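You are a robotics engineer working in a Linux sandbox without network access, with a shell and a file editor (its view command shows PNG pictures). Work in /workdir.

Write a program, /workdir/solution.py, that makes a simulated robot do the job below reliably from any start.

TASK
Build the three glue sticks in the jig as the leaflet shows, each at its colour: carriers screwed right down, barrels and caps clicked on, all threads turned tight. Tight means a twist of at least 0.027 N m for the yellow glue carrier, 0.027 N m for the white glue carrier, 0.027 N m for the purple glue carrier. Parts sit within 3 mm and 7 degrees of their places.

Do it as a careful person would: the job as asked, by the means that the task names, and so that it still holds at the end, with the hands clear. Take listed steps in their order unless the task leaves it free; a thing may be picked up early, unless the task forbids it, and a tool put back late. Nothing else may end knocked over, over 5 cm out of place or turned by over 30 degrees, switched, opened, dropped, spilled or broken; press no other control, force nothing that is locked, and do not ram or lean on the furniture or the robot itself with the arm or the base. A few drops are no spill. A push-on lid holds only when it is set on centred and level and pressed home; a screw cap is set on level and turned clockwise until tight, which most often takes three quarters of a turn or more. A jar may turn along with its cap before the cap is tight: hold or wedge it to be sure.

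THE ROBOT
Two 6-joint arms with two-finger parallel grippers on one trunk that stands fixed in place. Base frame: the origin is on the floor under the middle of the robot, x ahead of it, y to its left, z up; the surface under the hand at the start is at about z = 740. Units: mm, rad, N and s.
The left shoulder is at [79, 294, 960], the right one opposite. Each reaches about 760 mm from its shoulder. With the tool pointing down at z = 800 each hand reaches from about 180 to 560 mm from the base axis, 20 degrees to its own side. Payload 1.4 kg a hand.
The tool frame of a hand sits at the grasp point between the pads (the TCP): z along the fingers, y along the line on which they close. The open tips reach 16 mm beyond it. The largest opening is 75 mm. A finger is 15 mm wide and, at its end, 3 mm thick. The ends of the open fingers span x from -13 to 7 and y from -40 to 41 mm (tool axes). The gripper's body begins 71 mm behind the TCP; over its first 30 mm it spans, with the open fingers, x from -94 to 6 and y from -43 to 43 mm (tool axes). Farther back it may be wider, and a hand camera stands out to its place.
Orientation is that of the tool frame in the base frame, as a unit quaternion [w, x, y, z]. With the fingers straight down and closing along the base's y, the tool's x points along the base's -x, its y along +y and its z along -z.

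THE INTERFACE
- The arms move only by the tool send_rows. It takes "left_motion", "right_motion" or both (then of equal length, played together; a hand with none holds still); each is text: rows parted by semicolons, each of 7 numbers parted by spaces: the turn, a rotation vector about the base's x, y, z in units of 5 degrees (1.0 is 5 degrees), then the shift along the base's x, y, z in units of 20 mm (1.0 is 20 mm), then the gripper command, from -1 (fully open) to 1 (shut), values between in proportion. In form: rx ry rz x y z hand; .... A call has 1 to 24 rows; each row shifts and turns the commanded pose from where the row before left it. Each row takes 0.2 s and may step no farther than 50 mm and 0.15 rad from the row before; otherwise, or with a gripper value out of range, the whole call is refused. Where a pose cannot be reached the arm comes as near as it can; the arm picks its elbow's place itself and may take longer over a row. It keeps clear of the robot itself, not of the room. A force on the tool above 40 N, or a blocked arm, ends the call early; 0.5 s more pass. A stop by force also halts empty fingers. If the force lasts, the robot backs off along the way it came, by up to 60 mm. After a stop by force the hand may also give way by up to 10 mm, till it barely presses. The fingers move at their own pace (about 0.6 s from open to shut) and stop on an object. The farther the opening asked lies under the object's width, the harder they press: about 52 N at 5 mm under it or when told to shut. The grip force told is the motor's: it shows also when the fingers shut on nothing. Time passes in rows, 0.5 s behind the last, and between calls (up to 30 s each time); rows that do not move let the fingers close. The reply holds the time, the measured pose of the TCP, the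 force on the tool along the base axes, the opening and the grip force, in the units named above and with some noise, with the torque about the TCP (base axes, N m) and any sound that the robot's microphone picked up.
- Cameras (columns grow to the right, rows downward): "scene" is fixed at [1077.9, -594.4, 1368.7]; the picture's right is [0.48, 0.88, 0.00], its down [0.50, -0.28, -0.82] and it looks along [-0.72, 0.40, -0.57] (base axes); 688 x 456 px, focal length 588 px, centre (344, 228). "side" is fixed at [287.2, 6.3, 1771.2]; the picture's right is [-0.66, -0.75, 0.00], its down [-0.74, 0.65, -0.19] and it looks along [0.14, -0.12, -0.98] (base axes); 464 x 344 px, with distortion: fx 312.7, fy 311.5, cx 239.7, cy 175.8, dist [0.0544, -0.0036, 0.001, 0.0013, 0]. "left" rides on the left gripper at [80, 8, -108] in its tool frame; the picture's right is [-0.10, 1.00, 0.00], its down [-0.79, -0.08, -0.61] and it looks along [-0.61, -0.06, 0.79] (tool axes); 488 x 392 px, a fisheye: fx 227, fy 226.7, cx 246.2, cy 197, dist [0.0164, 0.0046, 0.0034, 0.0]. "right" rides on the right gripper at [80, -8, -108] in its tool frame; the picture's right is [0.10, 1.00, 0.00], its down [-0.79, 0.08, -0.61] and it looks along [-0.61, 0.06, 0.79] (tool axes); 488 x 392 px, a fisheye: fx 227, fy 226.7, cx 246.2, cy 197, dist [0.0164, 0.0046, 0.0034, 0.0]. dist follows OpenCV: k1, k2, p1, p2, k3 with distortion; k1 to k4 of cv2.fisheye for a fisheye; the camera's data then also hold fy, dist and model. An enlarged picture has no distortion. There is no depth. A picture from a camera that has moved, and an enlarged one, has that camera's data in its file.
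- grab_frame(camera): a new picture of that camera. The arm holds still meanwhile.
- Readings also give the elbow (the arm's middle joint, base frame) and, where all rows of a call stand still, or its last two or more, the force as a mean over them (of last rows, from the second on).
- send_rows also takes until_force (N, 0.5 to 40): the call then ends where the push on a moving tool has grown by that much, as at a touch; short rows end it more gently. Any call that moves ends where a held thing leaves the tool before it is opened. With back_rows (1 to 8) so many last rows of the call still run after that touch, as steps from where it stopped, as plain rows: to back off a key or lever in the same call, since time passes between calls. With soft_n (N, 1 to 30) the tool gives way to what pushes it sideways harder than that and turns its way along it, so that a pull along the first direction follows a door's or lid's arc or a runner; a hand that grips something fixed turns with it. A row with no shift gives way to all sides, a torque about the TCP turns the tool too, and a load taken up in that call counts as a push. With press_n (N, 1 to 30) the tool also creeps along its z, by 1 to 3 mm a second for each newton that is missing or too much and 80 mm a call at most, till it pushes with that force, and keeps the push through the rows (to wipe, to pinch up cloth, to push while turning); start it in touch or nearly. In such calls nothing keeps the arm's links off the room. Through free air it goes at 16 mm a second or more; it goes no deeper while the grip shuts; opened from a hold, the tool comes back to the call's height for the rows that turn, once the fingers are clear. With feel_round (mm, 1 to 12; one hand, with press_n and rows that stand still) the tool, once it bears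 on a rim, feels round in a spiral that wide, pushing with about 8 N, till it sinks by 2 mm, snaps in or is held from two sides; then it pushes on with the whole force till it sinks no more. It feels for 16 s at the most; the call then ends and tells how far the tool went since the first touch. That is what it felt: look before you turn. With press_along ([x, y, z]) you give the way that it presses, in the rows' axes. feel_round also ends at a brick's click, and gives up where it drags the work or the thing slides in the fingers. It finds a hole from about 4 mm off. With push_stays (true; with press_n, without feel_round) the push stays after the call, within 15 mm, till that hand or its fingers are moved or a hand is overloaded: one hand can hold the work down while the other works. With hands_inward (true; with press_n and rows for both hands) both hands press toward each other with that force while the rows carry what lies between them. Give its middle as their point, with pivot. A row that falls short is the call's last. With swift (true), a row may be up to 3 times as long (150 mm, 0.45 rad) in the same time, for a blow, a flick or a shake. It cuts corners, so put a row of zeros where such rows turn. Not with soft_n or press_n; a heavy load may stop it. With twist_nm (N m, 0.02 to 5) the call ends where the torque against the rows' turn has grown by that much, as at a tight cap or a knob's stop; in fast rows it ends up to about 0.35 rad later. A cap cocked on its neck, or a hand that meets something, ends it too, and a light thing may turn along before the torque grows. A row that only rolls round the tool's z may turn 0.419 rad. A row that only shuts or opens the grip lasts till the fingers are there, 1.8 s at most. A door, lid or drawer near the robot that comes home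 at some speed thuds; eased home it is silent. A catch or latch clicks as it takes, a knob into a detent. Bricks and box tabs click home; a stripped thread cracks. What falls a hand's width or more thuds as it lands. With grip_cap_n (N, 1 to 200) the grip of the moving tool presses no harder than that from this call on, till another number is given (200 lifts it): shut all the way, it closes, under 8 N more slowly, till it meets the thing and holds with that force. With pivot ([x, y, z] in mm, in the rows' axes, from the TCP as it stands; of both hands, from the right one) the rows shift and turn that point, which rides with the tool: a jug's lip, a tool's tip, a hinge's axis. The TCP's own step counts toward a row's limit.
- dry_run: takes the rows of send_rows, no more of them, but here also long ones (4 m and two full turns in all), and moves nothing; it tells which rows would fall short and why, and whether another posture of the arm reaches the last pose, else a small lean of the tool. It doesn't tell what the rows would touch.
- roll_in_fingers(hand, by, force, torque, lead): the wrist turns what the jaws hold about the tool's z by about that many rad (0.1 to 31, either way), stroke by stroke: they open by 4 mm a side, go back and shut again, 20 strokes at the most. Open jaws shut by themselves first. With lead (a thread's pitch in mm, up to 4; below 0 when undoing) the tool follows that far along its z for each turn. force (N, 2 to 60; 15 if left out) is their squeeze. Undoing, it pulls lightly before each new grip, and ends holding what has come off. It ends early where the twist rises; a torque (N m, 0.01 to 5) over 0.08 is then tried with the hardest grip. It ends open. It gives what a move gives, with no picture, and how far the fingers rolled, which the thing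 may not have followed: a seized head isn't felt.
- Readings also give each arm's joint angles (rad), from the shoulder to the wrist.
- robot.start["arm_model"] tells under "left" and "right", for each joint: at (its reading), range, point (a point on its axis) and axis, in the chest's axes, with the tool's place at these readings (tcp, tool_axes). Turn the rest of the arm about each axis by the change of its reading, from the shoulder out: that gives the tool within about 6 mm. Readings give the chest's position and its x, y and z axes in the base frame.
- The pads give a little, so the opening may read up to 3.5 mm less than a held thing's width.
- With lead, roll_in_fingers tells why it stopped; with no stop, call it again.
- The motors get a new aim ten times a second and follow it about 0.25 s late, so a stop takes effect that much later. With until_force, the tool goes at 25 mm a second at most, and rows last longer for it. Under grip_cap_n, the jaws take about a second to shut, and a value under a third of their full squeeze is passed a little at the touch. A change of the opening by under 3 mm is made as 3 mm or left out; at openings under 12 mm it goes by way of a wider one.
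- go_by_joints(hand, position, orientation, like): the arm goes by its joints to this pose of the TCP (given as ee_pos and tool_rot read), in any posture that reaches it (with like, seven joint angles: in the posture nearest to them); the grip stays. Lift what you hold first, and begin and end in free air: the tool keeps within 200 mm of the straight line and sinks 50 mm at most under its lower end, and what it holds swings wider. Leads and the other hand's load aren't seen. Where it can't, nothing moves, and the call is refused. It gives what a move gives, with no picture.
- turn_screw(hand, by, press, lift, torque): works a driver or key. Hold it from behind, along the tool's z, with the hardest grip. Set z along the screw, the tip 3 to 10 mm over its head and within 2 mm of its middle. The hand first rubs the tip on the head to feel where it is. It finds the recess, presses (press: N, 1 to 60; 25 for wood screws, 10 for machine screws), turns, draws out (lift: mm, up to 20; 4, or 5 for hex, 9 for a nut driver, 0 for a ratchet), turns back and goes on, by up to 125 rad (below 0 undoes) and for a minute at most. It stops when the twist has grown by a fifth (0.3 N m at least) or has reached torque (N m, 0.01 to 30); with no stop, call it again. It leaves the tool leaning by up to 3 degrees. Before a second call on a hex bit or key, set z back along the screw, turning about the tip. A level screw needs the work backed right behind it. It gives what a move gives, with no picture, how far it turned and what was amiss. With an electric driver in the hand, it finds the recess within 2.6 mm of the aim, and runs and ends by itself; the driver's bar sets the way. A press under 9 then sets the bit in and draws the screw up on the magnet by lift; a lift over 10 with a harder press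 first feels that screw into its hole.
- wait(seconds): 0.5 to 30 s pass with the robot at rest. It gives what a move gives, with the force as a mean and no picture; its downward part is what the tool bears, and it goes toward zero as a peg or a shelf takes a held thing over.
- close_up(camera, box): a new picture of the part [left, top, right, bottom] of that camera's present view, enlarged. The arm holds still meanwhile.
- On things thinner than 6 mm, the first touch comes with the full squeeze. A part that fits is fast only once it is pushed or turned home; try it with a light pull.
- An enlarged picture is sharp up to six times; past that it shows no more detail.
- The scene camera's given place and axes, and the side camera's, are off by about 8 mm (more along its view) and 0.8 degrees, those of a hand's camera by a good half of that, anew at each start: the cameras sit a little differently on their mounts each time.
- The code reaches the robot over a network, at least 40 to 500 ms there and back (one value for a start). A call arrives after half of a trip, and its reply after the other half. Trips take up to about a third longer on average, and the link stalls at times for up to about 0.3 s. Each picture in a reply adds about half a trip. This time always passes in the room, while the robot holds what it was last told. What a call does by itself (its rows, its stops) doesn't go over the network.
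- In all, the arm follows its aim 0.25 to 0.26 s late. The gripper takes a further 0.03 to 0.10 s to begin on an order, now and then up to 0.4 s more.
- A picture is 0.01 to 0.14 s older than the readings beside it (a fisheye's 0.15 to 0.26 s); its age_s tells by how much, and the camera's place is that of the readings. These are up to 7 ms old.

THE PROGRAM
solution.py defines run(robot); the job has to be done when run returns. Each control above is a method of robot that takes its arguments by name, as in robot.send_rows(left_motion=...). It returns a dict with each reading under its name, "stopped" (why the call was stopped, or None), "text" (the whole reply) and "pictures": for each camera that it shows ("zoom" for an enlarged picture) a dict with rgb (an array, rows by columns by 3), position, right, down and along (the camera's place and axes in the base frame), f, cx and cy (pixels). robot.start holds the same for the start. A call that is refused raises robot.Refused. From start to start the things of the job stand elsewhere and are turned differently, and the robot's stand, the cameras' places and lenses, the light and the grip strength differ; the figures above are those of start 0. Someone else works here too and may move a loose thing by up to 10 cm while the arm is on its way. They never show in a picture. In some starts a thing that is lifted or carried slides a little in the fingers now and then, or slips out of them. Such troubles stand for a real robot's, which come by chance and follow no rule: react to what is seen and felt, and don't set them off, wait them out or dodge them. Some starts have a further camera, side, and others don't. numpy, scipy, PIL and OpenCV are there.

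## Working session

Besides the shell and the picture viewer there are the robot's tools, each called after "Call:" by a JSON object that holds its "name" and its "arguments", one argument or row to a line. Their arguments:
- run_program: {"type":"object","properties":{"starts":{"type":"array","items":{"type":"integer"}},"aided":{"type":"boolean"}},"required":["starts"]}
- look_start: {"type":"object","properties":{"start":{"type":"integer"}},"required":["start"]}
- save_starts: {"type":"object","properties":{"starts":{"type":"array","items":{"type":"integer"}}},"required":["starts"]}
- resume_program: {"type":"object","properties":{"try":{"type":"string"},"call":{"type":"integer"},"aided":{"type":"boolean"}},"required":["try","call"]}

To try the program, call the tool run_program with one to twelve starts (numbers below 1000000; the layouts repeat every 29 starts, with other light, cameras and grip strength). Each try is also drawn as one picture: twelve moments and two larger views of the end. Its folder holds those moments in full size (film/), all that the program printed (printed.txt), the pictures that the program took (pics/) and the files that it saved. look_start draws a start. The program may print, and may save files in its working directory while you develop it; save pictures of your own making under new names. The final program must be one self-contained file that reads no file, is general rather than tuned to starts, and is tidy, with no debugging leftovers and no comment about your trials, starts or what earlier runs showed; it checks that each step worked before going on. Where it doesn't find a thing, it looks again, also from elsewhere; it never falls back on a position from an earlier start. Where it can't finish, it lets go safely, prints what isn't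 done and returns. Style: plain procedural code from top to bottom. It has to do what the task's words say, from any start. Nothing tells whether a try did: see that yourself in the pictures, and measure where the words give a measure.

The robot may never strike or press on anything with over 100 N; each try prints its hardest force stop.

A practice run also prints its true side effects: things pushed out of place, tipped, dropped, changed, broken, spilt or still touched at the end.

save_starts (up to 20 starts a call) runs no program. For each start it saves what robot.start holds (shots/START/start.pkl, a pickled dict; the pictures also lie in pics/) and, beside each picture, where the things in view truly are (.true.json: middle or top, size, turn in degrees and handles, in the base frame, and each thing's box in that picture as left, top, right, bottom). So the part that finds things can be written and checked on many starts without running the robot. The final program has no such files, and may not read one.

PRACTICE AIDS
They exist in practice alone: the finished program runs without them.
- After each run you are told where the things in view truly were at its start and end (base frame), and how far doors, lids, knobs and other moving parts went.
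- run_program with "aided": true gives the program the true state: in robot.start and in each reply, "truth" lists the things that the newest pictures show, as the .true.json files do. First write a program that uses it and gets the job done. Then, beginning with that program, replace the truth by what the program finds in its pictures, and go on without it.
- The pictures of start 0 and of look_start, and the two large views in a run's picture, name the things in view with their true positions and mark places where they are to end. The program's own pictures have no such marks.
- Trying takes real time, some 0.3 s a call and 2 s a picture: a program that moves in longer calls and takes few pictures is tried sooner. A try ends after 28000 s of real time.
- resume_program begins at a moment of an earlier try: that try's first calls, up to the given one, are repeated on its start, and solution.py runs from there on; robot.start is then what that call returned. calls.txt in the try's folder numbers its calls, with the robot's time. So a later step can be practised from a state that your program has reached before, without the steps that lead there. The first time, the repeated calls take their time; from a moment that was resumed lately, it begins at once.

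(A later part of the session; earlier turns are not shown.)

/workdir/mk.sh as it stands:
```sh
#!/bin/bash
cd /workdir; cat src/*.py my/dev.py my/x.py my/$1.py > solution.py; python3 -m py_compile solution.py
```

```bash
cd /workdir && ls && wc -l src/*.py && cat mk.sh && cat src/a_head.py src/b_arm.py
```

```text
__pycache__
mk.sh
my
pics
runs
shots
solution.py
src
start0
  120 src/a_head.py
  183 src/b_arm.py
  244 src/c_vision.py
   98 src/d_jig.py
  135 src/e_parts.py
  198 src/f_grasp.py
  263 src/g_build.py
 1241 total
#!/bin/bash
# mk.sh: development build; mk.sh final: clean build; mk.sh NAME: development build with my/NAME.py
cd /workdir
if [ "$1" = final ]; then cat src/*.py | grep -v '  #dbg$' > solution.py
elif [ -z "$1" ]; then cat src/*.py my/dev.py > solution.py
else cat src/*.py my/dev.py my/$1.py > solution.py; fi
python3 -m py_compile solution.py
"""Build three glue sticks in the jig: knobs, carriers, cores, barrels, caps.

Lengths are in mm, angles in rad, forces in N. A pose is a pair (R, p) in the base frame.
"""
from types import SimpleNamespace

import cv2
import numpy as np
from scipy.optimize import least_squares
from scipy.spatial.transform import Rotation

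DEG = np.pi / 180
UP = np.array([0.0, 0.0, 1.0])
TABLE_Z = 740.0
TRAY_Z = 744.0
CLEAR_Z = 844.0
MIN_ELBOW = 0.55
TILTS = np.array([15, 20, 25, 30, 35, 40]) * DEG
JOINT_STIFFNESS = np.array([150, 360, 450, 11, 11, 10]) * 1000.0
COLOURS = ("yellow", "white", "purple")

# The jig, from the floor of its middle socket: x away from the labels, y along the row.
JIG_Z = 752.0
SOCKET_PITCH = 80.0
SOCKET_DEPTH = 5.5
SOCKET_FLATS = (13.85, 20.43)
LABEL = (-42.0, -27.0, 18.0)

# The parts in the leaflet's order, from the middle of their foot: outline as (radius, height),
# the rims that show, and the knob's hexagon as (half width across flats, height).
SHAPES = {
    "knob": dict(outline=[(13.0, 13.0), (13.0, 17.5), (11.4, 19.0), (2.6, 19.0), (2.6, 56.5), (1.2, 60.0)],
                 rims=[(11.4, 19.0), (1.2, 60.0)], hexagon=(13.5, 13.0)),
    "carrier": dict(outline=[(12.12, 0.0), (12.12, 11.75)], rims=[(12.12, 0.0), (12.12, 11.75), (4.0, 11.75)]),
    "core": dict(outline=[(12.25, 0.0), (12.25, 66.0), (10.45, 68.0)],
                 rims=[(12.25, 0.0), (12.25, 66.0), (10.45, 68.0)]),
    "barrel": dict(outline=[(15.73, 0.0), (15.73, 69.8), (14.28, 69.8), (14.28, 83.3)],
                   rims=[(15.73, 0.0), (15.73, 3.45), (15.73, 69.8), (14.28, 83.3), (13.1, 83.3)]),
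    "cap": dict(outline=[(16.6, 0.0), (16.6, 27.9), (15.6, 28.9)], rims=[(16.6, 0.0), (16.6, 27.9), (15.6, 28.9)]),
}
KINDS = tuple(SHAPES)

# How a part is held (fingertips over its foot, squeeze), and its foot's height over the socket's
# floor: where it meets what is built, the stages by which it slides down, and where it ends.
TIP = dict(knob=7.5, carrier=3.5, core=36.0, barrel=22.0, cap=9.0)
SQUEEZE = dict(knob=25, carrier=18, core=15, barrel=50, cap=35)
ENTRY = dict(knob=5.5, carrier=60.5, core=60.5, barrel=99.8, cap=97.4)
STAGES = dict(knob=[0.0], carrier=[54.0, 45.0], core=[52.0, 31.5], barrel=[93.0, 37.0, 27.0, 20.5], cap=[92.0, 85.8])
REST = dict(knob=0.4, carrier=19.7, core=31.8, barrel=14.0, cap=83.3)
THREAD_PITCH = 7.0

# A finger's outline as the hand's camera sees it, in tool axes with y counted outward from the pad.
FINGER = np.array([[-45.55, 1.93, -28.5], [-17.97, 0.06, 2.04], [-5.32, 0.06, 16.0], [5.32, 0.05, 16.0],
                   [5.67, 2.69, 16.73], [5.9, 7.6, -11.45], [5.94, 21.35, -44.45]])


# ---------------------------------------------------------------- geometry

def turn(vector):
    return Rotation.from_rotvec(vector).as_matrix()


def turn_of(R):
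    return Rotation.from_matrix(R).as_rotvec()


def unit(v):
    return v / (np.linalg.norm(v, axis=-1, keepdims=True) + 1e-12)


def compose(a, b):
    return a[0] @ b[0], a[0] @ b[1] + a[1]


def inverse(a):
    return a[0].T, -a[0].T @ a[1]


def shifted(pose, by):
    return pose[0], pose[1] + by


def raised_to(pose, z):
    return pose[0], np.r_[pose[1][:2], max(pose[1][2], z)]


def upright(point, yaw=0.0):
    return turn(yaw * UP), np.array(point, float)


def yaw_of(R):
    return np.arctan2(R[1, 0] - R[0, 1], R[0, 0] + R[1, 1])


def lean_of(R):
    return np.arccos(np.clip(R[2, 2], -1, 1))


def levelled(R):
    """The orientation turned upright by the shortest way."""
    return turn(unit(np.cross(R[:, 2], UP)) * lean_of(R)) @ R


def wrap(angle, period):
    return (angle + period / 2) % period - period / 2


def tool_axes(yaw, tilt):
    """Fingers pointing down, tilted forward by tilt, with forward at the heading yaw."""
    return turn(yaw * UP) @ turn([0, -tilt, 0]) @ np.diag([-1.0, 1.0, -1.0])




def height_of(kind):
    return SHAPES[kind]["outline"][-1][1]


def radius_of(kind):
    return SHAPES[kind].get("hexagon", SHAPES[kind]["outline"][0])[0]
# ---------------------------------------------------------------- the arms

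JOINTS = [0, 1, 3, 4, 5, 6]


def camera_pose(pic):
    return np.array([pic["right"], pic["down"], pic["along"]], float).T, np.array(pic["position"], float)


def make_arm(robot, side):
    start = robot.start
    model = {key: np.array(value, float) for key, value in start["arm_model"][side].items()}
    chest = np.array(start["chest axes"], float).T, np.array(start["chest position"], float)
    arm = SimpleNamespace(robot=robot, side=side, lens=start["pictures"][side], heard="", parked=False)
    arm.offsets, arm.frame = np.zeros(6), upright([0, 0, 0])
    arm.axes = unit(model["axis"][JOINTS]) @ chest[0].T
    arm.points = model["point"][JOINTS] @ chest[0].T + chest[1]
    arm.at, arm.limits = model["at"][JOINTS], model["range"][JOINTS]
    arm.tool_at = compose(chest, (Rotation.from_matrix(model["tool_axes"].T).as_matrix(), model["tcp"]))
    take_readings(arm, start)
    arm.mount_given = compose(inverse(arm.read), camera_pose(arm.lens))
    arm.mount = arm.mount_given
    arm.aim, arm.width = arm.read, arm.opening
    return arm


def take_readings(arm, reply):
    w, x, y, z = reply[arm.side + "_tool_rot"]
    arm.read = Rotation.from_quat([x, y, z, w]).as_matrix(), np.array(reply[arm.side + "_ee_pos"], float)
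    arm.joints = np.array(reply[arm.side + "_joint angles"], float)[JOINTS]
    arm.force = np.array(reply[arm.side + "_ft_force"], float)
    arm.opening = reply[arm.side + "_opening"]
    arm.heard += reply["text"].partition("heard:")[2]


def forward(arm, joints):
    """The tool's pose at these joint angles, and its slopes (shift, then turn) by each joint."""
    chain, axes, points = (np.eye(3), np.zeros(3)), [], []
    for axis, point, R in zip(arm.axes, arm.points, turn(arm.axes * (joints - arm.at)[:, None])):
        axes.append(chain[0] @ axis)
        points.append(chain[0] @ point + chain[1])
        chain = compose(chain, (R, point - R @ point))
    pose = compose(chain, arm.tool_at)
    return pose, np.c_[np.cross(axes, pose[1] - np.array(points)), axes].T


def solve_joints(arm, pose):
    """Joint angles for a pose of the tool, and whether they reach it."""
    joints, scale = arm.at.copy(), np.array([200, 200, 200, 1, 1, 1])
    for _ in range(40):
        (R, p), slopes = forward(arm, joints)
        miss, slopes = np.r_[pose[1] - p, turn_of(pose[0] @ R.T)] / scale, slopes / scale[:, None]
        if np.linalg.norm(miss) < 1e-3:
            return joints, True
        change = slopes.T @ np.linalg.solve(slopes @ slopes.T + 2e-3 * np.eye(6), miss)
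        joints = np.clip(joints + change / max(1, abs(change).max() / 0.4), *arm.limits.T)
    return joints, False


def correction(arm, joints, offsets):
    """The motion that takes the hand from where it is read to where it truly is."""
    return compose(forward(arm, joints + offsets)[0], inverse(forward(arm, joints)[0]))


def tool_pose(arm):
    return compose(arm.frame, compose(correction(arm, arm.joints, arm.offsets), arm.read))


def as_read(arm, pose):
    pose = compose(inverse(arm.frame), pose)
    joints = solve_joints(arm, pose)[0] - arm.offsets
    return compose(inverse(correction(arm, joints, arm.offsets)), pose)


def reachable(arm, pose):
    """Whether the arm reaches the pose with its elbow still bent and its wrist off its stops."""
    joints, reached = solve_joints(arm, compose(inverse(arm.frame), pose))
    joints -= arm.offsets
    return reached and joints[2] > MIN_ELBOW and (abs(joints - arm.limits.T)[:, 3:] > 0.08).all()


def drawn_in(arm, pose):
    """The pose, drawn toward the arm's base as far as it takes to be reached."""
    inward = unit(np.r_[(arm.points[0] - pose[1])[:2], 0])
    poses = (shifted(pose, by * inward) for by in range(0, 200, 10))
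    return next((nearer for nearer in poses if reachable(arm, nearer)), pose)


def heading(arm, point):
    return np.arctan2(*(point - arm.points[0])[1::-1])


def distance(arm, point):
    return np.hypot(*(point - arm.points[0])[:2])


def rows_between(a, b, step_mm, step_turn):
    spin, shift = turn_of(b[0] @ a[0].T), b[1] - a[1]
    count = int(max(1, np.ceil(np.linalg.norm(shift) / step_mm), np.ceil(np.linalg.norm(spin) / step_turn)))
    return [np.r_[spin / (5 * DEG), shift / 20] / count] * count


def send(arm, rows, **options):
    """Play rows at the present grip. Tells whether all of them ran."""
    grip = float(np.clip(1 - 2 * arm.width / 75, -1, 1))
    for first in range(0, len(rows), 24):
        part = rows[first:first + 24]
        text = "; ".join(" ".join("%.5f" % value for value in (*row, grip)) for row in part)
        reply = arm.robot.send_rows(**{arm.side + "_motion": text}, **options)
        take_readings(arm, reply)
        for row in part:
            arm.aim = turn(row[:3] * 5 * DEG) @ arm.aim[0], arm.aim[1] + row[3:] * 20
        if reply["stopped"] or "out of reach" in reply["text"]:
            arm.aim = arm.read
            return False
    return True


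STILL = np.zeros(6)


def move(arm, *poses, step_mm=30.0, step_turn=0.12, rest=2):
    """Take the tool from where it stands in straight lines through true poses."""
    rows, last = [], arm.read
    arm.aim, arm.parked = arm.read, False
    for pose in poses:
        goal = as_read(arm, pose)
        rows += rows_between(last, goal, step_mm, step_turn)
        last = goal
    return send(arm, rows + [STILL] * rest)


def nudge(arm, by, step_mm=5.0):
    return send(arm, rows_between(upright([0, 0, 0]), upright(by), step_mm, 1) + [STILL] * 2)


def travel(arm, goal, z):
    """Go up to the height z, across, and down to the goal."""
    here = tool_pose(arm)
    start = raised_to(here, min(z, here[1][2] + 20))
    return move(arm, *(drawn_in(arm, pose) for pose in (start, raised_to(here, z), raised_to(goal, z))), goal)


def park(arm):
    """Swing the arm out to its own side, clear of the other one's work."""
    outward = np.sign(arm.points[0][1]) * 65 * DEG
    place = np.r_[arm.points[0][:2] + 300 * np.array([np.cos(outward), np.sin(outward)]), 1000]
    if not arm.parked:
        arm.parked = travel(arm, (tool_axes(outward, 15 * DEG), place), CLEAR_Z + 70)


def set_grip(arm, width, **options):
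    arm.width = width
    send(arm, [STILL], **options)


# ---------------------------------------------------------------- the hand cameras

def placed(pic, pose):
    (right, down, along), position = pose[0].T, pose[1]
    return dict(pic, right=right, down=down, along=along, position=position)


def with_true_pose(arm, pic):
    arm.read = compose(camera_pose(pic), inverse(arm.mount_given))
    tool = tool_pose(arm)
    return dict(placed(pic, compose(tool, arm.mount)), tool=tool, opening=arm.opening)


def wide_picture(arm):
    return with_true_pose(arm, arm.robot.grab_frame(camera=arm.side)["pictures"][arm.side])


def close_picture(arm, point, radius):
    """An enlarged picture of the ball of this radius round a point."""
    lens = placed(arm.lens, compose(tool_pose(arm), arm.mount))
    size = np.array(lens["rgb"].shape[1::-1])
    half = np.clip(lens["f"] * np.arctan(radius / np.linalg.norm(point - lens["position"])), 42, 150)
    middle = np.clip(project(lens, point), half, size - half)
    box = [int(value) for value in (*(middle - half), *(middle + half))]
    return with_true_pose(arm, arm.robot.close_up(camera=arm.side, box=box)["pictures"]["zoom"])
```

```bash
cd /workdir && cat src/c_vision.py src/d_jig.py
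```

```text
# ---------------------------------------------------------------- edge models

def line(a, b, count=7):
    """Edge samples from a to b, each a point and a tangent."""
    a, b = np.array(a, float), np.array(b, float)
    share = np.arange(1, count + 1)[:, None] / (count + 1)
    return np.c_[a + share * (b - a), np.tile(unit(b - a), (count, 1))]


def polygon(corners, count=7):
    return np.vstack([line(corners[i - 1], corners[i], count) for i in range(len(corners))])


def circle(radius, z):
    a = np.linspace(0, 2 * np.pi, int(4 + 3 * radius), endpoint=False)
    return np.c_[radius * np.cos(a), radius * np.sin(a), 0 * a + z, -np.sin(a), np.cos(a), 0 * a]


def hexagon(half_flats, z, y=0.0):
    a, radius = np.arange(6) * 60 * DEG, half_flats / np.cos(30 * DEG)
    return np.c_[radius * np.cos(a), y + radius * np.sin(a), np.full(6, z)]


def jig_edges():
    near, far, half = LABEL
    edges = []
    for y in (-SOCKET_PITCH, 0, SOCKET_PITCH):
        edges += [polygon(hexagon(flats, SOCKET_DEPTH, y)) for flats in SOCKET_FLATS]
        edges.append(polygon([[near, y - half, 0], [near, y + half, 0], [far, y + half, 0], [far, y - half, 0]]))
    return np.vstack(edges)


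def finger_outlines(opening):
    return [(FINGER + [0, opening / 2, 0]) * [1, side, 1] for side in (-1, 1)]


def finger_edges(opening):
    return np.vstack([line(a, b, count) for outline in finger_outlines(opening)
                      for a, b, count in zip(outline, outline[1:], (16, 8, 4, 2, 12, 14))])


def part_edges(kind, eye):
    """A part's rims and its outline as seen from eye, in the part's own frame."""
    shape = SHAPES[kind]
    edges = [circle(radius, z) for radius, z in shape["rims"]]
    for (r0, z0), (r1, z1) in zip(shape["outline"], shape["outline"][1:]):
        if r0 == r1:
            spread = np.arccos(min(1.0, r0 / max(np.hypot(eye[0], eye[1]), 1e-6)))
            for a in np.arctan2(eye[1], eye[0]) + np.array([-spread, spread]):
                x, y = r0 * np.cos(a), r0 * np.sin(a)
                edges.append(line([x, y, z0], [x, y, z1], int(2 + (z1 - z0) / 2.2)))
    if "hexagon" in shape:
        low, high = hexagon(shape["hexagon"][0], 0), hexagon(*shape["hexagon"])
        edges += [polygon(low), polygon(high)] + [line(a, b) for a, b in zip(low, high)]
    return np.vstack(edges)


def within(kind, points, margin=-0.15):
    """Which of the points, given in a part's frame, lie in the part grown by margin."""
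    shape = SHAPES[kind]
    radii, heights = np.array(shape["outline"]).T
    x, y, z = np.moveaxis(points, -1, 0)
    found = (z > heights[0] - margin) & (z < heights[-1] + margin)
    found &= np.hypot(x, y) < np.interp(z, heights, radii) + margin
    if "hexagon" in shape:
        flats, top = shape["hexagon"]
        across = np.maximum(abs(y), abs(y) / 2 + abs(x) * np.cos(30 * DEG))
        found |= (z > -margin) & (z < top + margin) & (across < flats + margin)
    return found


def hidden(points, eye, kind, pose, margin=-0.15):
    """Which of the points a part at this pose hides from the eye."""
    R, p = pose
    start, way = (points - p) @ R, unit(eye - points) @ R
    found = abs(np.cross(start, way)[:, 2]) < 17.5 * np.hypot(way[:, 0], way[:, 1])
    reach = np.r_[np.arange(0.3, 6, 0.3), np.arange(6, 150, 1.0)]
    found[found] = within(kind, start[found, None] + reach[None, :, None] * way[found, None], margin).any(axis=1)
    return found


def behind_hand(pic, points):
    """Which of the points the fingers or the gripper's body hide."""
    R, p = pic["tool"]
    if "fingers" not in pic:
        pic["fingers"] = np.zeros(pic["rgb"].shape[:2], np.uint8)
        for outline, side in zip(finger_outlines(pic["opening"]), (-1, 1)):
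            root = outline[-1] + [[0, 6 * side, -27], [0, -22 * side, -27]]
            corners = project(pic, np.vstack([outline, root]) @ R.T + p).clip(-3000, 3000).astype(np.int32)
            cv2.fillPoly(pic["fingers"], [corners], 1)
            cv2.polylines(pic["fingers"], [corners], True, 1, 6)
    u, v = np.clip(project(pic, points), 0, np.array(pic["fingers"].shape[::-1]) - 1).astype(int).T
    local, eye = (points - p) @ R, (pic["position"] - p) @ R
    beside = abs(local[:, 1]) > pic["opening"] / 2
    return (beside & (pic["fingers"][v, u] > 0)) | (eye[0] - local[:, 0] > 1.85 * (local[:, 2] - eye[2]))


def visible_edges(pic, kind, pose, others=(), floor=-np.inf):
    """The edge samples of a part or of the jig, above floor, that neither it, the hand nor others hide."""
    R, p = pose
    eye = pic["position"]
    edges = jig_edges() if kind == "jig" else part_edges(kind, R.T @ (eye - p))
    points = edges[:, :3] @ R.T + p
    seen = ~behind_hand(pic, points) & (points[:, 2] > floor)
    if kind != "jig":
        seen &= ~hidden(points, eye, kind, pose)
    for other, place in others:
        seen &= ~hidden(points, eye, other, place, 0.7)
    return edges[seen]


# ---------------------------------------------------------------- fitting models to pictures

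def project(pic, points):
    d = np.asarray(points, float) - pic["position"]
    x, y, z = d @ pic["right"], d @ pic["down"], d @ pic["along"]
    if pic.get("model") == "fisheye":
        r = np.hypot(x, y) + 1e-9
        angle = np.arctan2(r, z)
        scale = angle * (1 + sum(k * angle ** (2 * i + 2) for i, k in enumerate(pic["dist"]))) / r
    else:
        scale = 1 / np.maximum(z, 1e-3)
    return np.stack([pic["cx"] + pic["f"] * x * scale, pic["cy"] + pic.get("fy", pic["f"]) * y * scale], -1)


def in_view(pic, uv, border=4):
    rows, columns = pic["rgb"].shape[:2]
    return (uv > border).all(-1) & (uv < [columns - border, rows - border]).all(-1)


def sample(image, uv):
    at = (uv - 0.5).astype(np.float32)
    return cv2.remap(image, at[..., 0], at[..., 1], cv2.INTER_CUBIC, borderMode=cv2.BORDER_REPLICATE)


def tones(pic):
    """The picture as brightness and two colour differences."""
    if "tones" not in pic:
        rgb = cv2.GaussianBlur(pic["rgb"].astype(np.float32), (0, 0), 0.7)
        pic["tones"] = np.dstack([rgb.mean(2), 1.2 * (rgb[..., 0] - rgb[..., 1]), 1.2 * (rgb[..., 2] - rgb[..., 1])])
    return pic["tones"]


def edge_maps(pic):
    """For eight directions, how clearly an edge with that normal runs near each pixel."""
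    if "edges" not in pic:
        soft = cv2.GaussianBlur(tones(pic), (0, 0), 0.8)
        level = cv2.blur(soft[..., 0], (15, 15))[..., None] + 25
        gx, gy = cv2.Sobel(soft, -1, 1, 0) / 4 / level, cv2.Sobel(soft, -1, 0, 1) / 4 / level
        slopes = [np.linalg.norm(gx * np.cos(a) + gy * np.sin(a), axis=2) for a in np.arange(8) * np.pi / 8]
        maps = [np.clip((slopes[i] - 1.5 * slopes[(i + 4) % 8] - 0.01) / 0.12, 0, 1) for i in range(8)]
        pic["edges"] = np.array([cv2.GaussianBlur(cv2.dilate(m, np.ones((3, 3))), (0, 0), 1.2) for m in maps])
        pic["edges"][:, [0, -1]] = pic["edges"][:, :, [0, -1]] = 0
    return pic["edges"]


def image_edges(pic, edges, pose):
    """Where edge samples fall in the picture, and their normals there."""
    points = edges[:, :3] @ pose[0].T + pose[1]
    uv = project(pic, points)
    tangent = unit(project(pic, points + 0.1 * edges[:, 3:] @ pose[0].T) - uv)
    return uv, tangent[:, ::-1] * [1, -1]


def direction(normal):
    return np.round(np.arctan2(normal[:, 1], normal[:, 0]) / (np.pi / 8)).astype(int) % 8


def edge_scores(pic, edges, pose, shifts):
    """How well the edges lie on the picture's for each of many shifts of the pose."""
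    maps, way = edge_maps(pic), direction(image_edges(pic, edges, pose)[1])
    uv = project(pic, (edges[:, :3] @ pose[0].T + pose[1])[None] + shifts[:, None])
    u, v = np.moveaxis(np.clip(uv, 0, np.array(maps.shape[:0:-1]) - 1).astype(int), -1, 0)
    return maps[way, v, u].mean(axis=1)


def nearest_edges(pic, uv, normal, reach):
    """How far along each normal the likeliest edge lies, and how clear it is."""
    steps = np.arange(-reach - 2, reach + 2.1)
    across = uv[:, None] + steps[None, :, None] * normal[:, None]
    along = normal[:, None, ::-1] * [-1, 1]
    profile = sum(sample(tones(pic), across + k * along) for k in (-2, 0, 2)) / 3
    slope = np.linalg.norm(profile[:, 2:] - profile[:, :-2], axis=2) / (profile[..., 0].mean(1)[:, None] + 25)
    before, here, after = slope[:, :-2], slope[:, 1:-1], slope[:, 2:]
    offset = steps[2:-2] + 0.5 * (before - after) / np.minimum(before - 2 * here + after, -1e-9)
    merit = np.sqrt(np.minimum(here, 0.25)) * np.exp(-0.5 * (steps[2:-2] / (0.7 * reach)) ** 2)
    merit *= (here > before) & (here >= after) & (here > 0.035)
    best = np.arange(len(uv)), merit.argmax(axis=1)
    clear = np.minimum(here[best] / 0.12, 1) * (merit[best] > 0)
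    return offset[best] * (clear > 0), clear


def fit(pic, edges_at, pose, free_mm=10.0, free_turn=0.1, reaches=(8, 6, 4, 3, 3)):
    """Move a pose till its edges lie on the picture's; gives the pose and the share that match."""
    R, p = pose
    prior = 1 / np.r_[np.broadcast_to(free_mm, 3), np.broadcast_to(free_turn, 3)] ** 2
    for reach in reaches:
        edges = edges_at((R, p))
        uv, normal = image_edges(pic, edges, (R, p))
        shown = in_view(pic, uv)
        if shown.sum() < 12:
            return pose, 0.0
        points, uv, normal = edges[shown, :3], uv[shown], normal[shown]
        offset, clear = nearest_edges(pic, uv, normal, reach)
        goal = uv + offset[:, None] * normal
        for step in range(4):
            lever = points @ R.T
            nudges = [0 * lever] + [0 * lever + e for e in np.eye(3)] + [np.cross(e, lever) for e in np.eye(3)]
            misses = ((project(pic, lever + p + 1e-3 * np.array(nudges)) - goal) * normal).sum(-1)
            miss, slopes = misses[0], (misses[1:] - misses[0]) / 1e-3
            weighted = slopes * clear / (1 + (miss * (2 + 1.5 * step) / reach) ** 2) ** 2
            moved = np.r_[p - pose[1], turn_of(R @ pose[0].T)]
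            change = -np.linalg.solve(weighted @ slopes.T + np.diag(prior), weighted @ miss + prior * moved)
            R, p = turn(change[3:]) @ R, p + change[:3]
    return (R, p), float(np.mean((clear > 0.3) & (abs(miss) < 1.2)))


def best_shift(pic, edges, pose, across):
    """The shift across the view, up to so many mm, that lays the edges best on the picture's."""
    maps = edge_maps(pic)
    uv, normal = image_edges(pic, edges, pose)
    gain = pic["f"] / ((edges[:, :3] @ pose[0].T + pose[1] - pic["position"]) @ pic["along"])
    step = 3 / gain.mean()
    span = np.arange(-np.ceil(across / step), np.ceil(across / step) + 1) * step
    u, v = (np.clip(uv[:, i, None] + gain[:, None] * span, 0, maps.shape[2 - i] - 1).astype(int) for i in (0, 1))
    scores = maps[direction(normal)[:, None, None], v[:, :, None], u[:, None, :]].mean(axis=0)
    row, column = np.unravel_index(scores.argmax(), scores.shape)
    return scores.max(), shifted(pose, span[column] * pic["right"] + span[row] * pic["down"])


def locate(pic, edges_at, poses, across, deep, free_turn, tries=3):
    """Search round each of the poses, fit the likeliest finds and give the best with its match."""
    finds = []
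    for pose in poses:
        edges, ray = edges_at(pose), pose[1] - pic["position"]
        count = 1 + 2 * int(np.ceil(deep / (0.025 * np.linalg.norm(ray))))
        if len(edges) >= 12:
            finds += [best_shift(pic, edges[::1 + len(edges) // 120], shifted(pose, depth * unit(ray)), across)
                      for depth in np.linspace(-deep, deep, count)]
    finds.sort(key=lambda find: -find[0])
    fits = [fit(pic, edges_at, pose, 10.0, free_turn) for _, pose in finds[:tries]]
    return max(fits, key=lambda result: result[1], default=(poses[0], 0.0))


# ---------------------------------------------------------------- the jig, and calibration on it

def plane_grid(x_range, y_range, z, step):
    x, y = np.meshgrid(np.arange(*x_range, step), np.arange(*y_range, step), indexing="ij")
    return np.dstack([x, y, np.full(x.shape, z)])


def hues(rgb):
    """Red and blue against green, on a log scale."""
    logs = np.log(np.maximum(rgb.astype(np.float32), 0) + 8)
    return logs[..., 0] - logs[..., 1], logs[..., 2] - logs[..., 1]


def blue_plate(pic):
    """Where a wide picture shows the jig's blue plate."""
    grid = plane_grid((280, 720), (-560, 220), JIG_Z, 4.0)
    uv = project(pic, grid)
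    red, blue = hues(sample(pic["rgb"], uv))
    bluish = np.clip(np.minimum(blue + 0.05, -red - 0.05), 0, 0.15) * in_view(pic, uv)
    score = sum(weight * cv2.blur(bluish, size, borderType=cv2.BORDER_CONSTANT)
                for weight, size in ((1, (56, 17)), (-1, (66, 33))))
    return grid[np.unravel_index(score.argmax(), score.shape)]


def viewpoint(arm, point, swing=0.0, tilt=20 * DEG, away=130.0):
    """A reachable pose from which the camera sees the point below the fingertips."""
    for extra in range(0, 300, 20):
        R = tool_axes(heading(arm, point) + swing, min(tilt + extra / 400, 50 * DEG))
        pose = R, point - R @ [15, 0, away + extra]
        if pose[1][2] > CLEAR_Z + 66 and reachable(arm, pose):
            break
    return pose


def calibrate_mount(arm):
    """Find how the camera sits on the hand from where it sees the fingers."""
    for width in (60, 45, 70, 35):
        set_grip(arm, width)
        send(arm, [STILL] * 2)
        tool = tool_pose(arm)
        pic = close_picture(arm, tool[1] - 8 * tool[0][:, 2], 50)
        edges = finger_edges(arm.opening)
        seen, match = locate(pic, lambda _: edges, [pic["tool"]], 14, 18, 0.004)
        if match > 0.7:
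            arm.mount = compose(inverse(seen), camera_pose(pic))
            print("mount", arm.side, match, arm.mount[1] - arm.mount_given[1])  #dbg
            return True
    return False


def sight_jig(arm, guess, across):
    """The jig's pose as a close picture from here shows it, with the picture; or None."""
    pic = close_picture(arm, guess[1], 125)
    spread = 4 * DEG if across > 20 else 0.0
    poses = [(turn([a, 0, b]) @ guess[0], guess[1])
             for a in {-spread, 0, spread} for b in {k * spread for k in range(-3, 4)}]
    deep = 0.004 * across * np.linalg.norm(guess[1] - pic["position"])
    pose, match = locate(pic, lambda at: visible_edges(pic, "jig", at), poses, across, deep, 0.1, 5)
    pose, match = fit(pic, lambda at: visible_edges(pic, "jig", at), pose)
    return (pic, pose) if match > 0.7 else None


def fit_offsets(arm, sightings):
    """The joints' offsets that make all sightings show one level jig; gives that jig's pose."""
    def misses(x):
        found = [compose(correction(arm, joints, x[:6]), pose) for joints, pose in sightings]
        errors = [np.r_[p - x[6:9], 300 * turn_of(R @ turn(x[9] * UP).T)] for R, p in found]
        return np.r_[np.concatenate(errors), x[:6] / 0.04, (x[8] - JIG_Z) / 2]

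    start = np.r_[arm.offsets, sightings[0][1][1], 0]
    result = least_squares(misses, start, loss="soft_l1", x_scale=[0.003] * 6 + [1, 1, 1, 0.003])
    arm.offsets = result.x[:6]
    print("offsets", arm.side, np.degrees(arm.offsets), result.x[6:9], np.degrees(result.x[9]), result.fun[:-7].std())  #dbg
    return upright(result.x[6:9], result.x[9])


def calibrate(arm, first_look):
    """Look at the jig from several sides and learn the arm's offsets. Gives the jig's pose, or None."""
    sightings, jig = [], None
    for shift in ([0, 0, 0], [0, -70, 20], [-40, 70, 30], [30, 0, -30]):
        move(arm, viewpoint(arm, first_look + shift, away=230))
        if arm.mount is arm.mount_given and not calibrate_mount(arm):
            continue
        found = sight_jig(arm, upright(blue_plate(wide_picture(arm))), 25)
        if found:
            break
    else:
        return None
    for swing, aside, tilt, away in ((25, -50, 30, 150), (-25, -50, 10, 140), (0, 0, 35, 170), (-25, 50, 25, 140),
                                     (25, 50, 10, 150), (0, 0, 0, 140), (None,) * 4):
        if found:
            pic, pose = found
            sightings.append((arm.joints, compose(compose(arm.read, inverse(pic["tool"])), pose)))
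            jig = fit_offsets(arm, sightings)
        if swing is not None:
            move(arm, viewpoint(arm, jig[1] + [0, aside, 0], swing * DEG, tilt * DEG, away))
            found = sight_jig(arm, jig, 16)
    return jig if len(sightings) >= 3 else None
```

```bash
cd /workdir && cat src/e_parts.py src/f_grasp.py
```

```text
# ---------------------------------------------------------------- finding the parts

def colour_at(pic, points):
    """The colour that most of these points show, or None."""
    uv = project(pic, points)
    uv = uv[in_view(pic, uv) & ~behind_hand(pic, points)]
    if len(uv) < 8:
        return None
    red, blue = hues(sample(pic["rgb"], uv[None])[0])
    yellow, purple = (blue < -0.36) & (red > 0), (blue > 0.08) & (red + blue > 0.3)
    shares = dict(yellow=yellow.mean(), purple=purple.mean(), white=(~yellow & ~purple & (red > -0.14)).mean())
    colour = max(shares, key=shares.get)
    return colour if shares[colour] > 0.55 else None


def colour_of(pic, kind, pose):
    body = 17.0 if kind == "knob" else height_of(kind)
    points = np.vstack([circle(0.7 * radius_of(kind), share * body)[:, :3] for share in (0.35, 0.6, 0.85)])
    return colour_at(pic, points @ pose[0].T + pose[1])


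def read_labels(arm, jig):
    """Each colour's socket as its place along the jig, from the labels; or None."""
    near, far, half = LABEL
    label = plane_grid((near + 3, far - 2), (3 - half, half - 2), 0.0, 2.0).reshape(-1, 3)
    for swing in (0, 25, -25):
        move(arm, viewpoint(arm, jig[1], swing * DEG, away=170))
        found = sight_jig(arm, jig, 16)
        if found:
            pic, (R, p) = found
            places = {colour_at(pic, (label + [0, y, 0]) @ R.T + p): y for y in (-SOCKET_PITCH, 0.0, SOCKET_PITCH)}
            if set(places) == set(COLOURS):
                return places
    return None


def socket_of(cell, colour, height=0.0):
    return compose(cell.jig, upright([0, cell.sockets[colour], height]))


def stacked(cell):
    """The parts built so far, each as (kind, pose)."""
    return [(kind, socket_of(cell, colour, REST[kind])) for colour in COLOURS for kind in cell.built[colour]]


def scan(pic, kind, centre, half):
    """Where parts of this kind seem to stand in the square round centre, each as (weight, pose)."""
    def edges_at(pose):
        return visible_edges(pic, kind, pose)

    grid = plane_grid((-half, half), (-half, half), 0.0, 2.0)
    poses = [upright(centre, yaw) for yaw in (np.arange(4) * 15 * DEG if kind == "knob" else [0.0])]
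    scores = []
    for R, p in poses:
        edges = part_edges(kind, R.T @ (pic["position"] - p))
        edges = edges[~hidden(edges[:, :3] @ R.T + p, pic["position"], kind, (R, p))]
        scores.append([edge_scores(pic, edges[::1 + len(edges) // 70], (R, p), row) for row in grid])
    which, scores = np.argmax(scores, axis=0), np.max(scores, axis=0)
    finds = []
    for _ in range(5):
        at = np.unravel_index(scores.argmax(), scores.shape)
        if scores[at] < 0.4:
            break
        spin = 0.2 if kind == "knob" else 1e-4
        pose, match = fit(pic, edges_at, shifted(poses[which[at]], grid[at]), [5, 5, 0.3], [0.01, 0.01, spin], (6, 4, 3))
        shown = in_view(pic, image_edges(pic, edges_at(pose), pose)[0])
        if match > 0.55 and shown.mean() > 0.8 and abs(pose[1][2] - centre[2]) < 14 and lean_of(pose[0]) < 6 * DEG:
            finds.append(((match - 0.45) * shown.sum(), pose))
        scores[np.linalg.norm(grid - grid[at], axis=2) < 22] = 0
    return finds


def in_line(eye, kind, pose, point):
    """Whether the line of sight to a point passes through a part."""
    axis = pose[1] + np.linspace(0, height_of(kind), 12)[:, None] * pose[0][:, 2]
    return np.linalg.norm(np.cross(axis - eye, unit(point - eye)), axis=1).min() < radius_of(kind)


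def look_round(cell, arm, centres, half):
    """Note where loose parts stand in the squares round these centres. Gives those that were seen."""
    wanted = {(kind, colour) for kind in KINDS for colour in COLOURS if kind not in cell.built[colour]}
    finds = []
    for centre in centres:
        centre = np.r_[centre[:2], TRAY_Z]
        pic = close_picture(arm, centre + 25 * UP, half + 25)
        note("scan", "-", pic, centre, half)  #dbg
        for kind in {kind for kind, _ in wanted}:
            finds += [(weight, kind, colour_of(pic, kind, pose), pose) for weight, pose in scan(pic, kind, centre, half)]
    seen, taken = set(), stacked(cell)
    for weight, kind, colour, pose in sorted(finds, key=lambda find: -find[0]):
        middle = pose[1] + min(height_of(kind) / 2, 15) * UP
        if (kind, colour) in wanted - seen and not any(in_line(pic["position"], *part, middle) for part in taken):
            known = cell.loose.get((kind, colour))
            if known is None or np.linalg.norm(known[1] - pose[1]) < 25 or weight > cell.weights[kind, colour] * 0.8:
                cell.loose[kind, colour], cell.weights[kind, colour] = pose, weight
                seen.add((kind, colour))
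                taken.append((kind, pose))
    print("seen", arm.side, [(k, c, int(cell.weights[k, c]), cell.loose[k, c][1].round().tolist()) for k, c in sorted(seen)])  #dbg
    return seen


def take_turn(cell, arm):
    """Clear the other arm out of this one's way."""
    park(cell.left if arm is cell.right else cell.right)


def survey(cell, centre):
    """Look from above over the table round a point."""
    arm, centre = cell.right, np.r_[centre[:2], TRAY_Z]
    take_turn(cell, arm)
    arm.width = 75
    travel(arm, viewpoint(arm, centre, tilt=12 * DEG, away=280), CLEAR_Z + 70)
    return look_round(cell, arm, centre + plane_grid((-120, 121), (-120, 121), 0.0, 120.0).reshape(-1, 3), 75)


def search(cell, kind, colour):
    """Look for a part where it was last, by its like, and then all over the work place."""
    alike = [pose[1] for (other, _), pose in cell.loose.items() if other == kind]
    first = [cell.last_seen[kind, colour]] if (kind, colour) in cell.last_seen else alike[:1]
    sides = (1, -1) if KINDS.index(kind) < 3 else (-1, 1)
    rest = [cell.jig[1] + [x, side * y, 0] for side in sides for x, y in ((0, 270), (-90, 330), (70, 330), (-60, 60))]
    return any((kind, colour) in survey(cell, centre) for centre in first + rest)


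def gauge(arm, kind, guess, across):
    """A standing part's pose from a close picture, or None."""
    half = height_of(kind) / 2
    pic = close_picture(arm, guess[1] + half * UP, max(half, 16) + across + 6)
    spin = 0.1 if kind == "knob" else 1e-4
    pose, match = locate(pic, lambda at: visible_edges(pic, kind, at), [guess], across, across, [0.005, 0.005, spin])
    note("gauge", kind, pic, pose, match)  #dbg
    print("gauge", kind, show(pose), "%.2f" % match)  #dbg
    return pose if match > 0.5 else None


# ---------------------------------------------------------------- taking and carrying

def grasp_pose(foot, yaw, tilt, tip):
    """The tool round an upright part, with the fingers' lowest corner tip mm over its foot."""
    R = tool_axes(yaw, tilt)
    return R, foot + UP * (tip + 4 * np.cos(tilt) + 5.3 * np.sin(tilt)) - 12 * R[:, 2]


def open_width(kind):
    return 2 * radius_of(kind) + 22


def obstacles(cell, kind, colour):
    """Every known part but this one and its own stack."""
    own = socket_of(cell, colour)[1]
    loose = [(other, pose) for (other, tone), pose in cell.loose.items() if (other, tone) != (kind, colour)]
    return loose + [(other, pose) for other, pose in stacked(cell) if np.hypot(*(pose[1] - own)[:2]) > 20]


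def is_clear(tool, width, parts):
    """Whether the fingers, the gripper's body and its camera keep off these parts."""
    corners = [np.array([[-94, y, -71], [6, y, -71], [60, y / 3, -112], [98, y / 2, -108]]) for y in (-43, 43)]
    fingers = [line(a, b, 4)[:, :3] for outline in finger_outlines(width) for a, b in zip(outline, outline[1:])]
    points = np.vstack(corners + fingers + [[80, 0, -92], [95, 0, -95]]) @ tool[0].T + tool[1]
    for kind, (_, foot) in parts:
        aside = np.hypot(*(points - foot)[:, :2].T) - radius_of(kind)
        if (np.maximum(aside, points[:, 2] - foot[2] - height_of(kind)) < 5).any():
            return False
    return True


def stance(arm, kind, pose, tilt, rise, keyed, parts):
    """A yaw at which the hand can hold a part at this pose and rise mm above it, or None."""
    ahead = heading(arm, pose[1])
    if keyed:
        offsets = wrap(yaw_of(pose[0]) - ahead, 60 * DEG) + np.array([0, 60, -60]) * DEG
    else:
        offsets = np.arange(-75, 76, 15) * DEG
    for offset in sorted(offsets, key=abs):
        tool = grasp_pose(pose[1], ahead + offset, tilt, TIP[kind])
        if is_clear(tool, open_width(kind), parts) and all(reachable(arm, shifted(tool, z * UP)) for z in (0, rise)):
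            return ahead + offset
    return None


def plan_move(cell, arm, kind, colour, goal, into_jig, steepest):
    """The least tilt, and the yaws, with which the arm takes a part and holds it at the goal; or None."""
    parts, keyed = obstacles(cell, kind, colour), kind == "knob"
    rise = ENTRY[kind] - REST[kind] + 14 if into_jig else 15
    for tilt in TILTS:
        goal_yaw = stance(arm, kind, goal, tilt, rise, keyed and into_jig, parts)
        if goal_yaw is not None:
            yaw = stance(arm, kind, cell.loose[kind, colour], tilt, 25, keyed, parts)
            if yaw is not None:
                return SimpleNamespace(cell=cell, arm=arm, kind=kind, colour=colour, tilt=tilt, yaw=yaw,
                                       goal=goal, goal_yaw=goal_yaw, into_jig=into_jig, held=None)
            if tilt >= steepest:
                break
    return None


def free_spots(cell, kind, colour):
    """Places to stand a part, where one stood before or in front of the jig; the handiest first."""
    others = [pose[1] for _, pose in obstacles(cell, kind, colour)]
    loose = [pose[1] for pose in cell.loose.values()]
    table = [compose(cell.jig, upright([-100, y, TABLE_Z - JIG_Z]))[1] for y in (-40, 0, 40)]
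    spots = [spot for spot in table if all(np.hypot(*(spot - p)[:2]) > 115 for p in loose + cell.vacated)]
    spots += [spot for spot in cell.vacated if all(np.hypot(*(spot - p)[:2]) > 55 for p in others)]
    return sorted(spots, key=lambda spot: max(distance(cell.right, spot) + 60, distance(cell.left, spot)))


def plan_fetch(cell, kind, colour):
    """The right hand takes the part to the jig; one that is too far the left hand brings nearer first."""
    socket = socket_of(cell, colour, REST[kind])
    job = plan_move(cell, cell.right, kind, colour, socket, True, 30 * DEG)
    for spot in free_spots(cell, kind, colour):
        if job is None and distance(cell.right, spot) < distance(cell.right, cell.loose[kind, colour][1]) - 30:
            job = plan_move(cell, cell.left, kind, colour, upright(spot), False, TILTS[-1])
    return job or plan_move(cell, cell.right, kind, colour, socket, True, TILTS[-1])


def clear_level(cell):
    """The height above everything that stands on the table."""
    return max([CLEAR_Z] + [pose[1][2] + height_of(kind) + 16 for kind, pose in stacked(cell)])


def forget(cell, kind, colour):
    cell.last_seen[kind, colour] = cell.loose.pop((kind, colour))[1]


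def holding(job):
    return abs(job.arm.opening - 2 * radius_of(job.kind) + 1) < 3


def close_on(job, part):
    """Come down round a part under the camera's eye and grip it. Tells whether it is held."""
    arm, kind = job.arm, job.kind
    above = max(height_of(kind) - TIP[kind] + 10, 24)
    for rise, across in ((above, 9), (9, 5), (0, None)):
        if kind == "knob":
            job.yaw += wrap(yaw_of(part[0]) - job.yaw, 60 * DEG)
        tool = shifted(grasp_pose(part[1], job.yaw, job.tilt, TIP[kind]), rise * UP)
        move(arm, drawn_in(arm, tool), step_mm=6 + rise / 2)
        part = gauge(arm, kind, part, across) if across else part
        if part is None:
            return False
    R, p = compose(inverse(tool_pose(arm)), part)
    job.held = turn(R[1, 2] * np.sign(R[2, 2]) * np.array([1, 0, 0])) @ R, p * [1, 0, 1]
    set_grip(arm, 0, grip_cap_n=SQUEEZE[kind])
    send(arm, [STILL] * 2)
    print("gripped", kind, job.colour, "held", show(job.held), "y", p[1], "opening", arm.opening)  #dbg
    return holding(job)


def take(job):
    """Look at the part and its neighbours from above, and grip it if it is still where it was."""
    cell, arm, key = job.cell, job.arm, (job.kind, job.colour)
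    take_turn(cell, arm)
    expected, level = cell.loose[key], clear_level(cell) + 20
    tool = grasp_pose(expected[1], job.yaw, job.tilt, TIP[job.kind])
    arm.width = open_width(job.kind)
    travel(arm, drawn_in(arm, raised_to(tool, level)), level)
    if key not in look_round(cell, arm, [expected[1]], 70):
        forget(cell, *key)
        return False
    part = cell.loose[key]
    tool = grasp_pose(part[1], job.yaw, job.tilt, TIP[job.kind])
    if np.linalg.norm(part[1] - expected[1]) > 25 or not is_clear(tool, arm.width - 8, obstacles(cell, *key)):
        return False
    gripped = close_on(job, part)
    forget(cell, *key)
    if gripped:
        cell.vacated.append(part[1])
    else:
        set_grip(arm, open_width(job.kind))
    return gripped


def held_pose(job, pic, floor=-np.inf):
    """Find anew how the part sits in the fingers. Gives its pose in the room, or None."""
    def edges_at(pose):
        return visible_edges(pic, job.kind, pose, floor=floor)

    guess, sideways = compose(pic["tool"], job.held), pic["tool"][0][:, 1]
    pose, match = locate(pic, edges_at, [guess], 2, 1, 0.01, 2)
    if match < 0.7 or np.linalg.norm(pose[1] - guess[1]) > 2:
        poses = [compose(pic["tool"], (turn([0, a, 0]) @ job.held[0], job.held[1])) for a in np.arange(-4, 5) * 5 * DEG]
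        other, better = locate(pic, edges_at, poses, 12, 8, 0.05, 5)
        if better > match + 0.05 and abs((other[1] - guess[1]) @ sideways) < 1.5:
            pose, match = other, better
    note("held", job.kind, pic, pose, match)  #dbg
    job.match = match  #dbg
    if match < 0.4:
        return None
    job.held = compose(inverse(pic["tool"]), pose)
    return pose


def tool_for(job, foot, yaw):
    """The tool's pose that holds the part upright with its foot at this point."""
    R = tool_axes(yaw, job.tilt) @ job.held[0]
    return compose((levelled(R), foot), inverse(job.held))


def carry(job, height):
    """Lift the part, see how it sits, and bring it so high over its goal. Tells whether it is still held."""
    arm, half = job.arm, height_of(job.kind) / 2
    nudge(arm, 20 * UP, 7)
    middle = compose(tool_pose(arm), job.held)[1] + half * UP
    if not holding(job) or held_pose(job, close_picture(arm, middle, max(half, 16) + 14)) is None:
        return False
    print("lifted", show(job.held), "%.2f" % job.match)  #dbg
    goal = tool_for(job, job.goal[1] + height * UP, job.goal_yaw)
    travel(arm, goal, goal[1][2] + clear_level(job.cell) - job.goal[1][2] - height)
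    return holding(job)


def let_go(job):
    set_grip(job.arm, open_width(job.kind) - 8)
    nudge(job.arm, 10 * UP)


def set_down(job):
    """Lower the part till the table or the tray takes it, and let go."""
    arm = job.arm
    nudge(arm, -6 * UP, 3)
    unloaded = arm.force[2]
    for _ in range(8):
        nudge(arm, -2 * UP)
        if arm.force[2] > unloaded + 2.5:
            break
    nudge(arm, 2 * UP)
    R, p = compose(tool_pose(arm), job.held)
    print("set down", p, "goal", job.goal[1], "steps", _, "force", unloaded, arm.force)  #dbg
    job.cell.loose[job.kind, job.colour] = levelled(R), p
    let_go(job)
```

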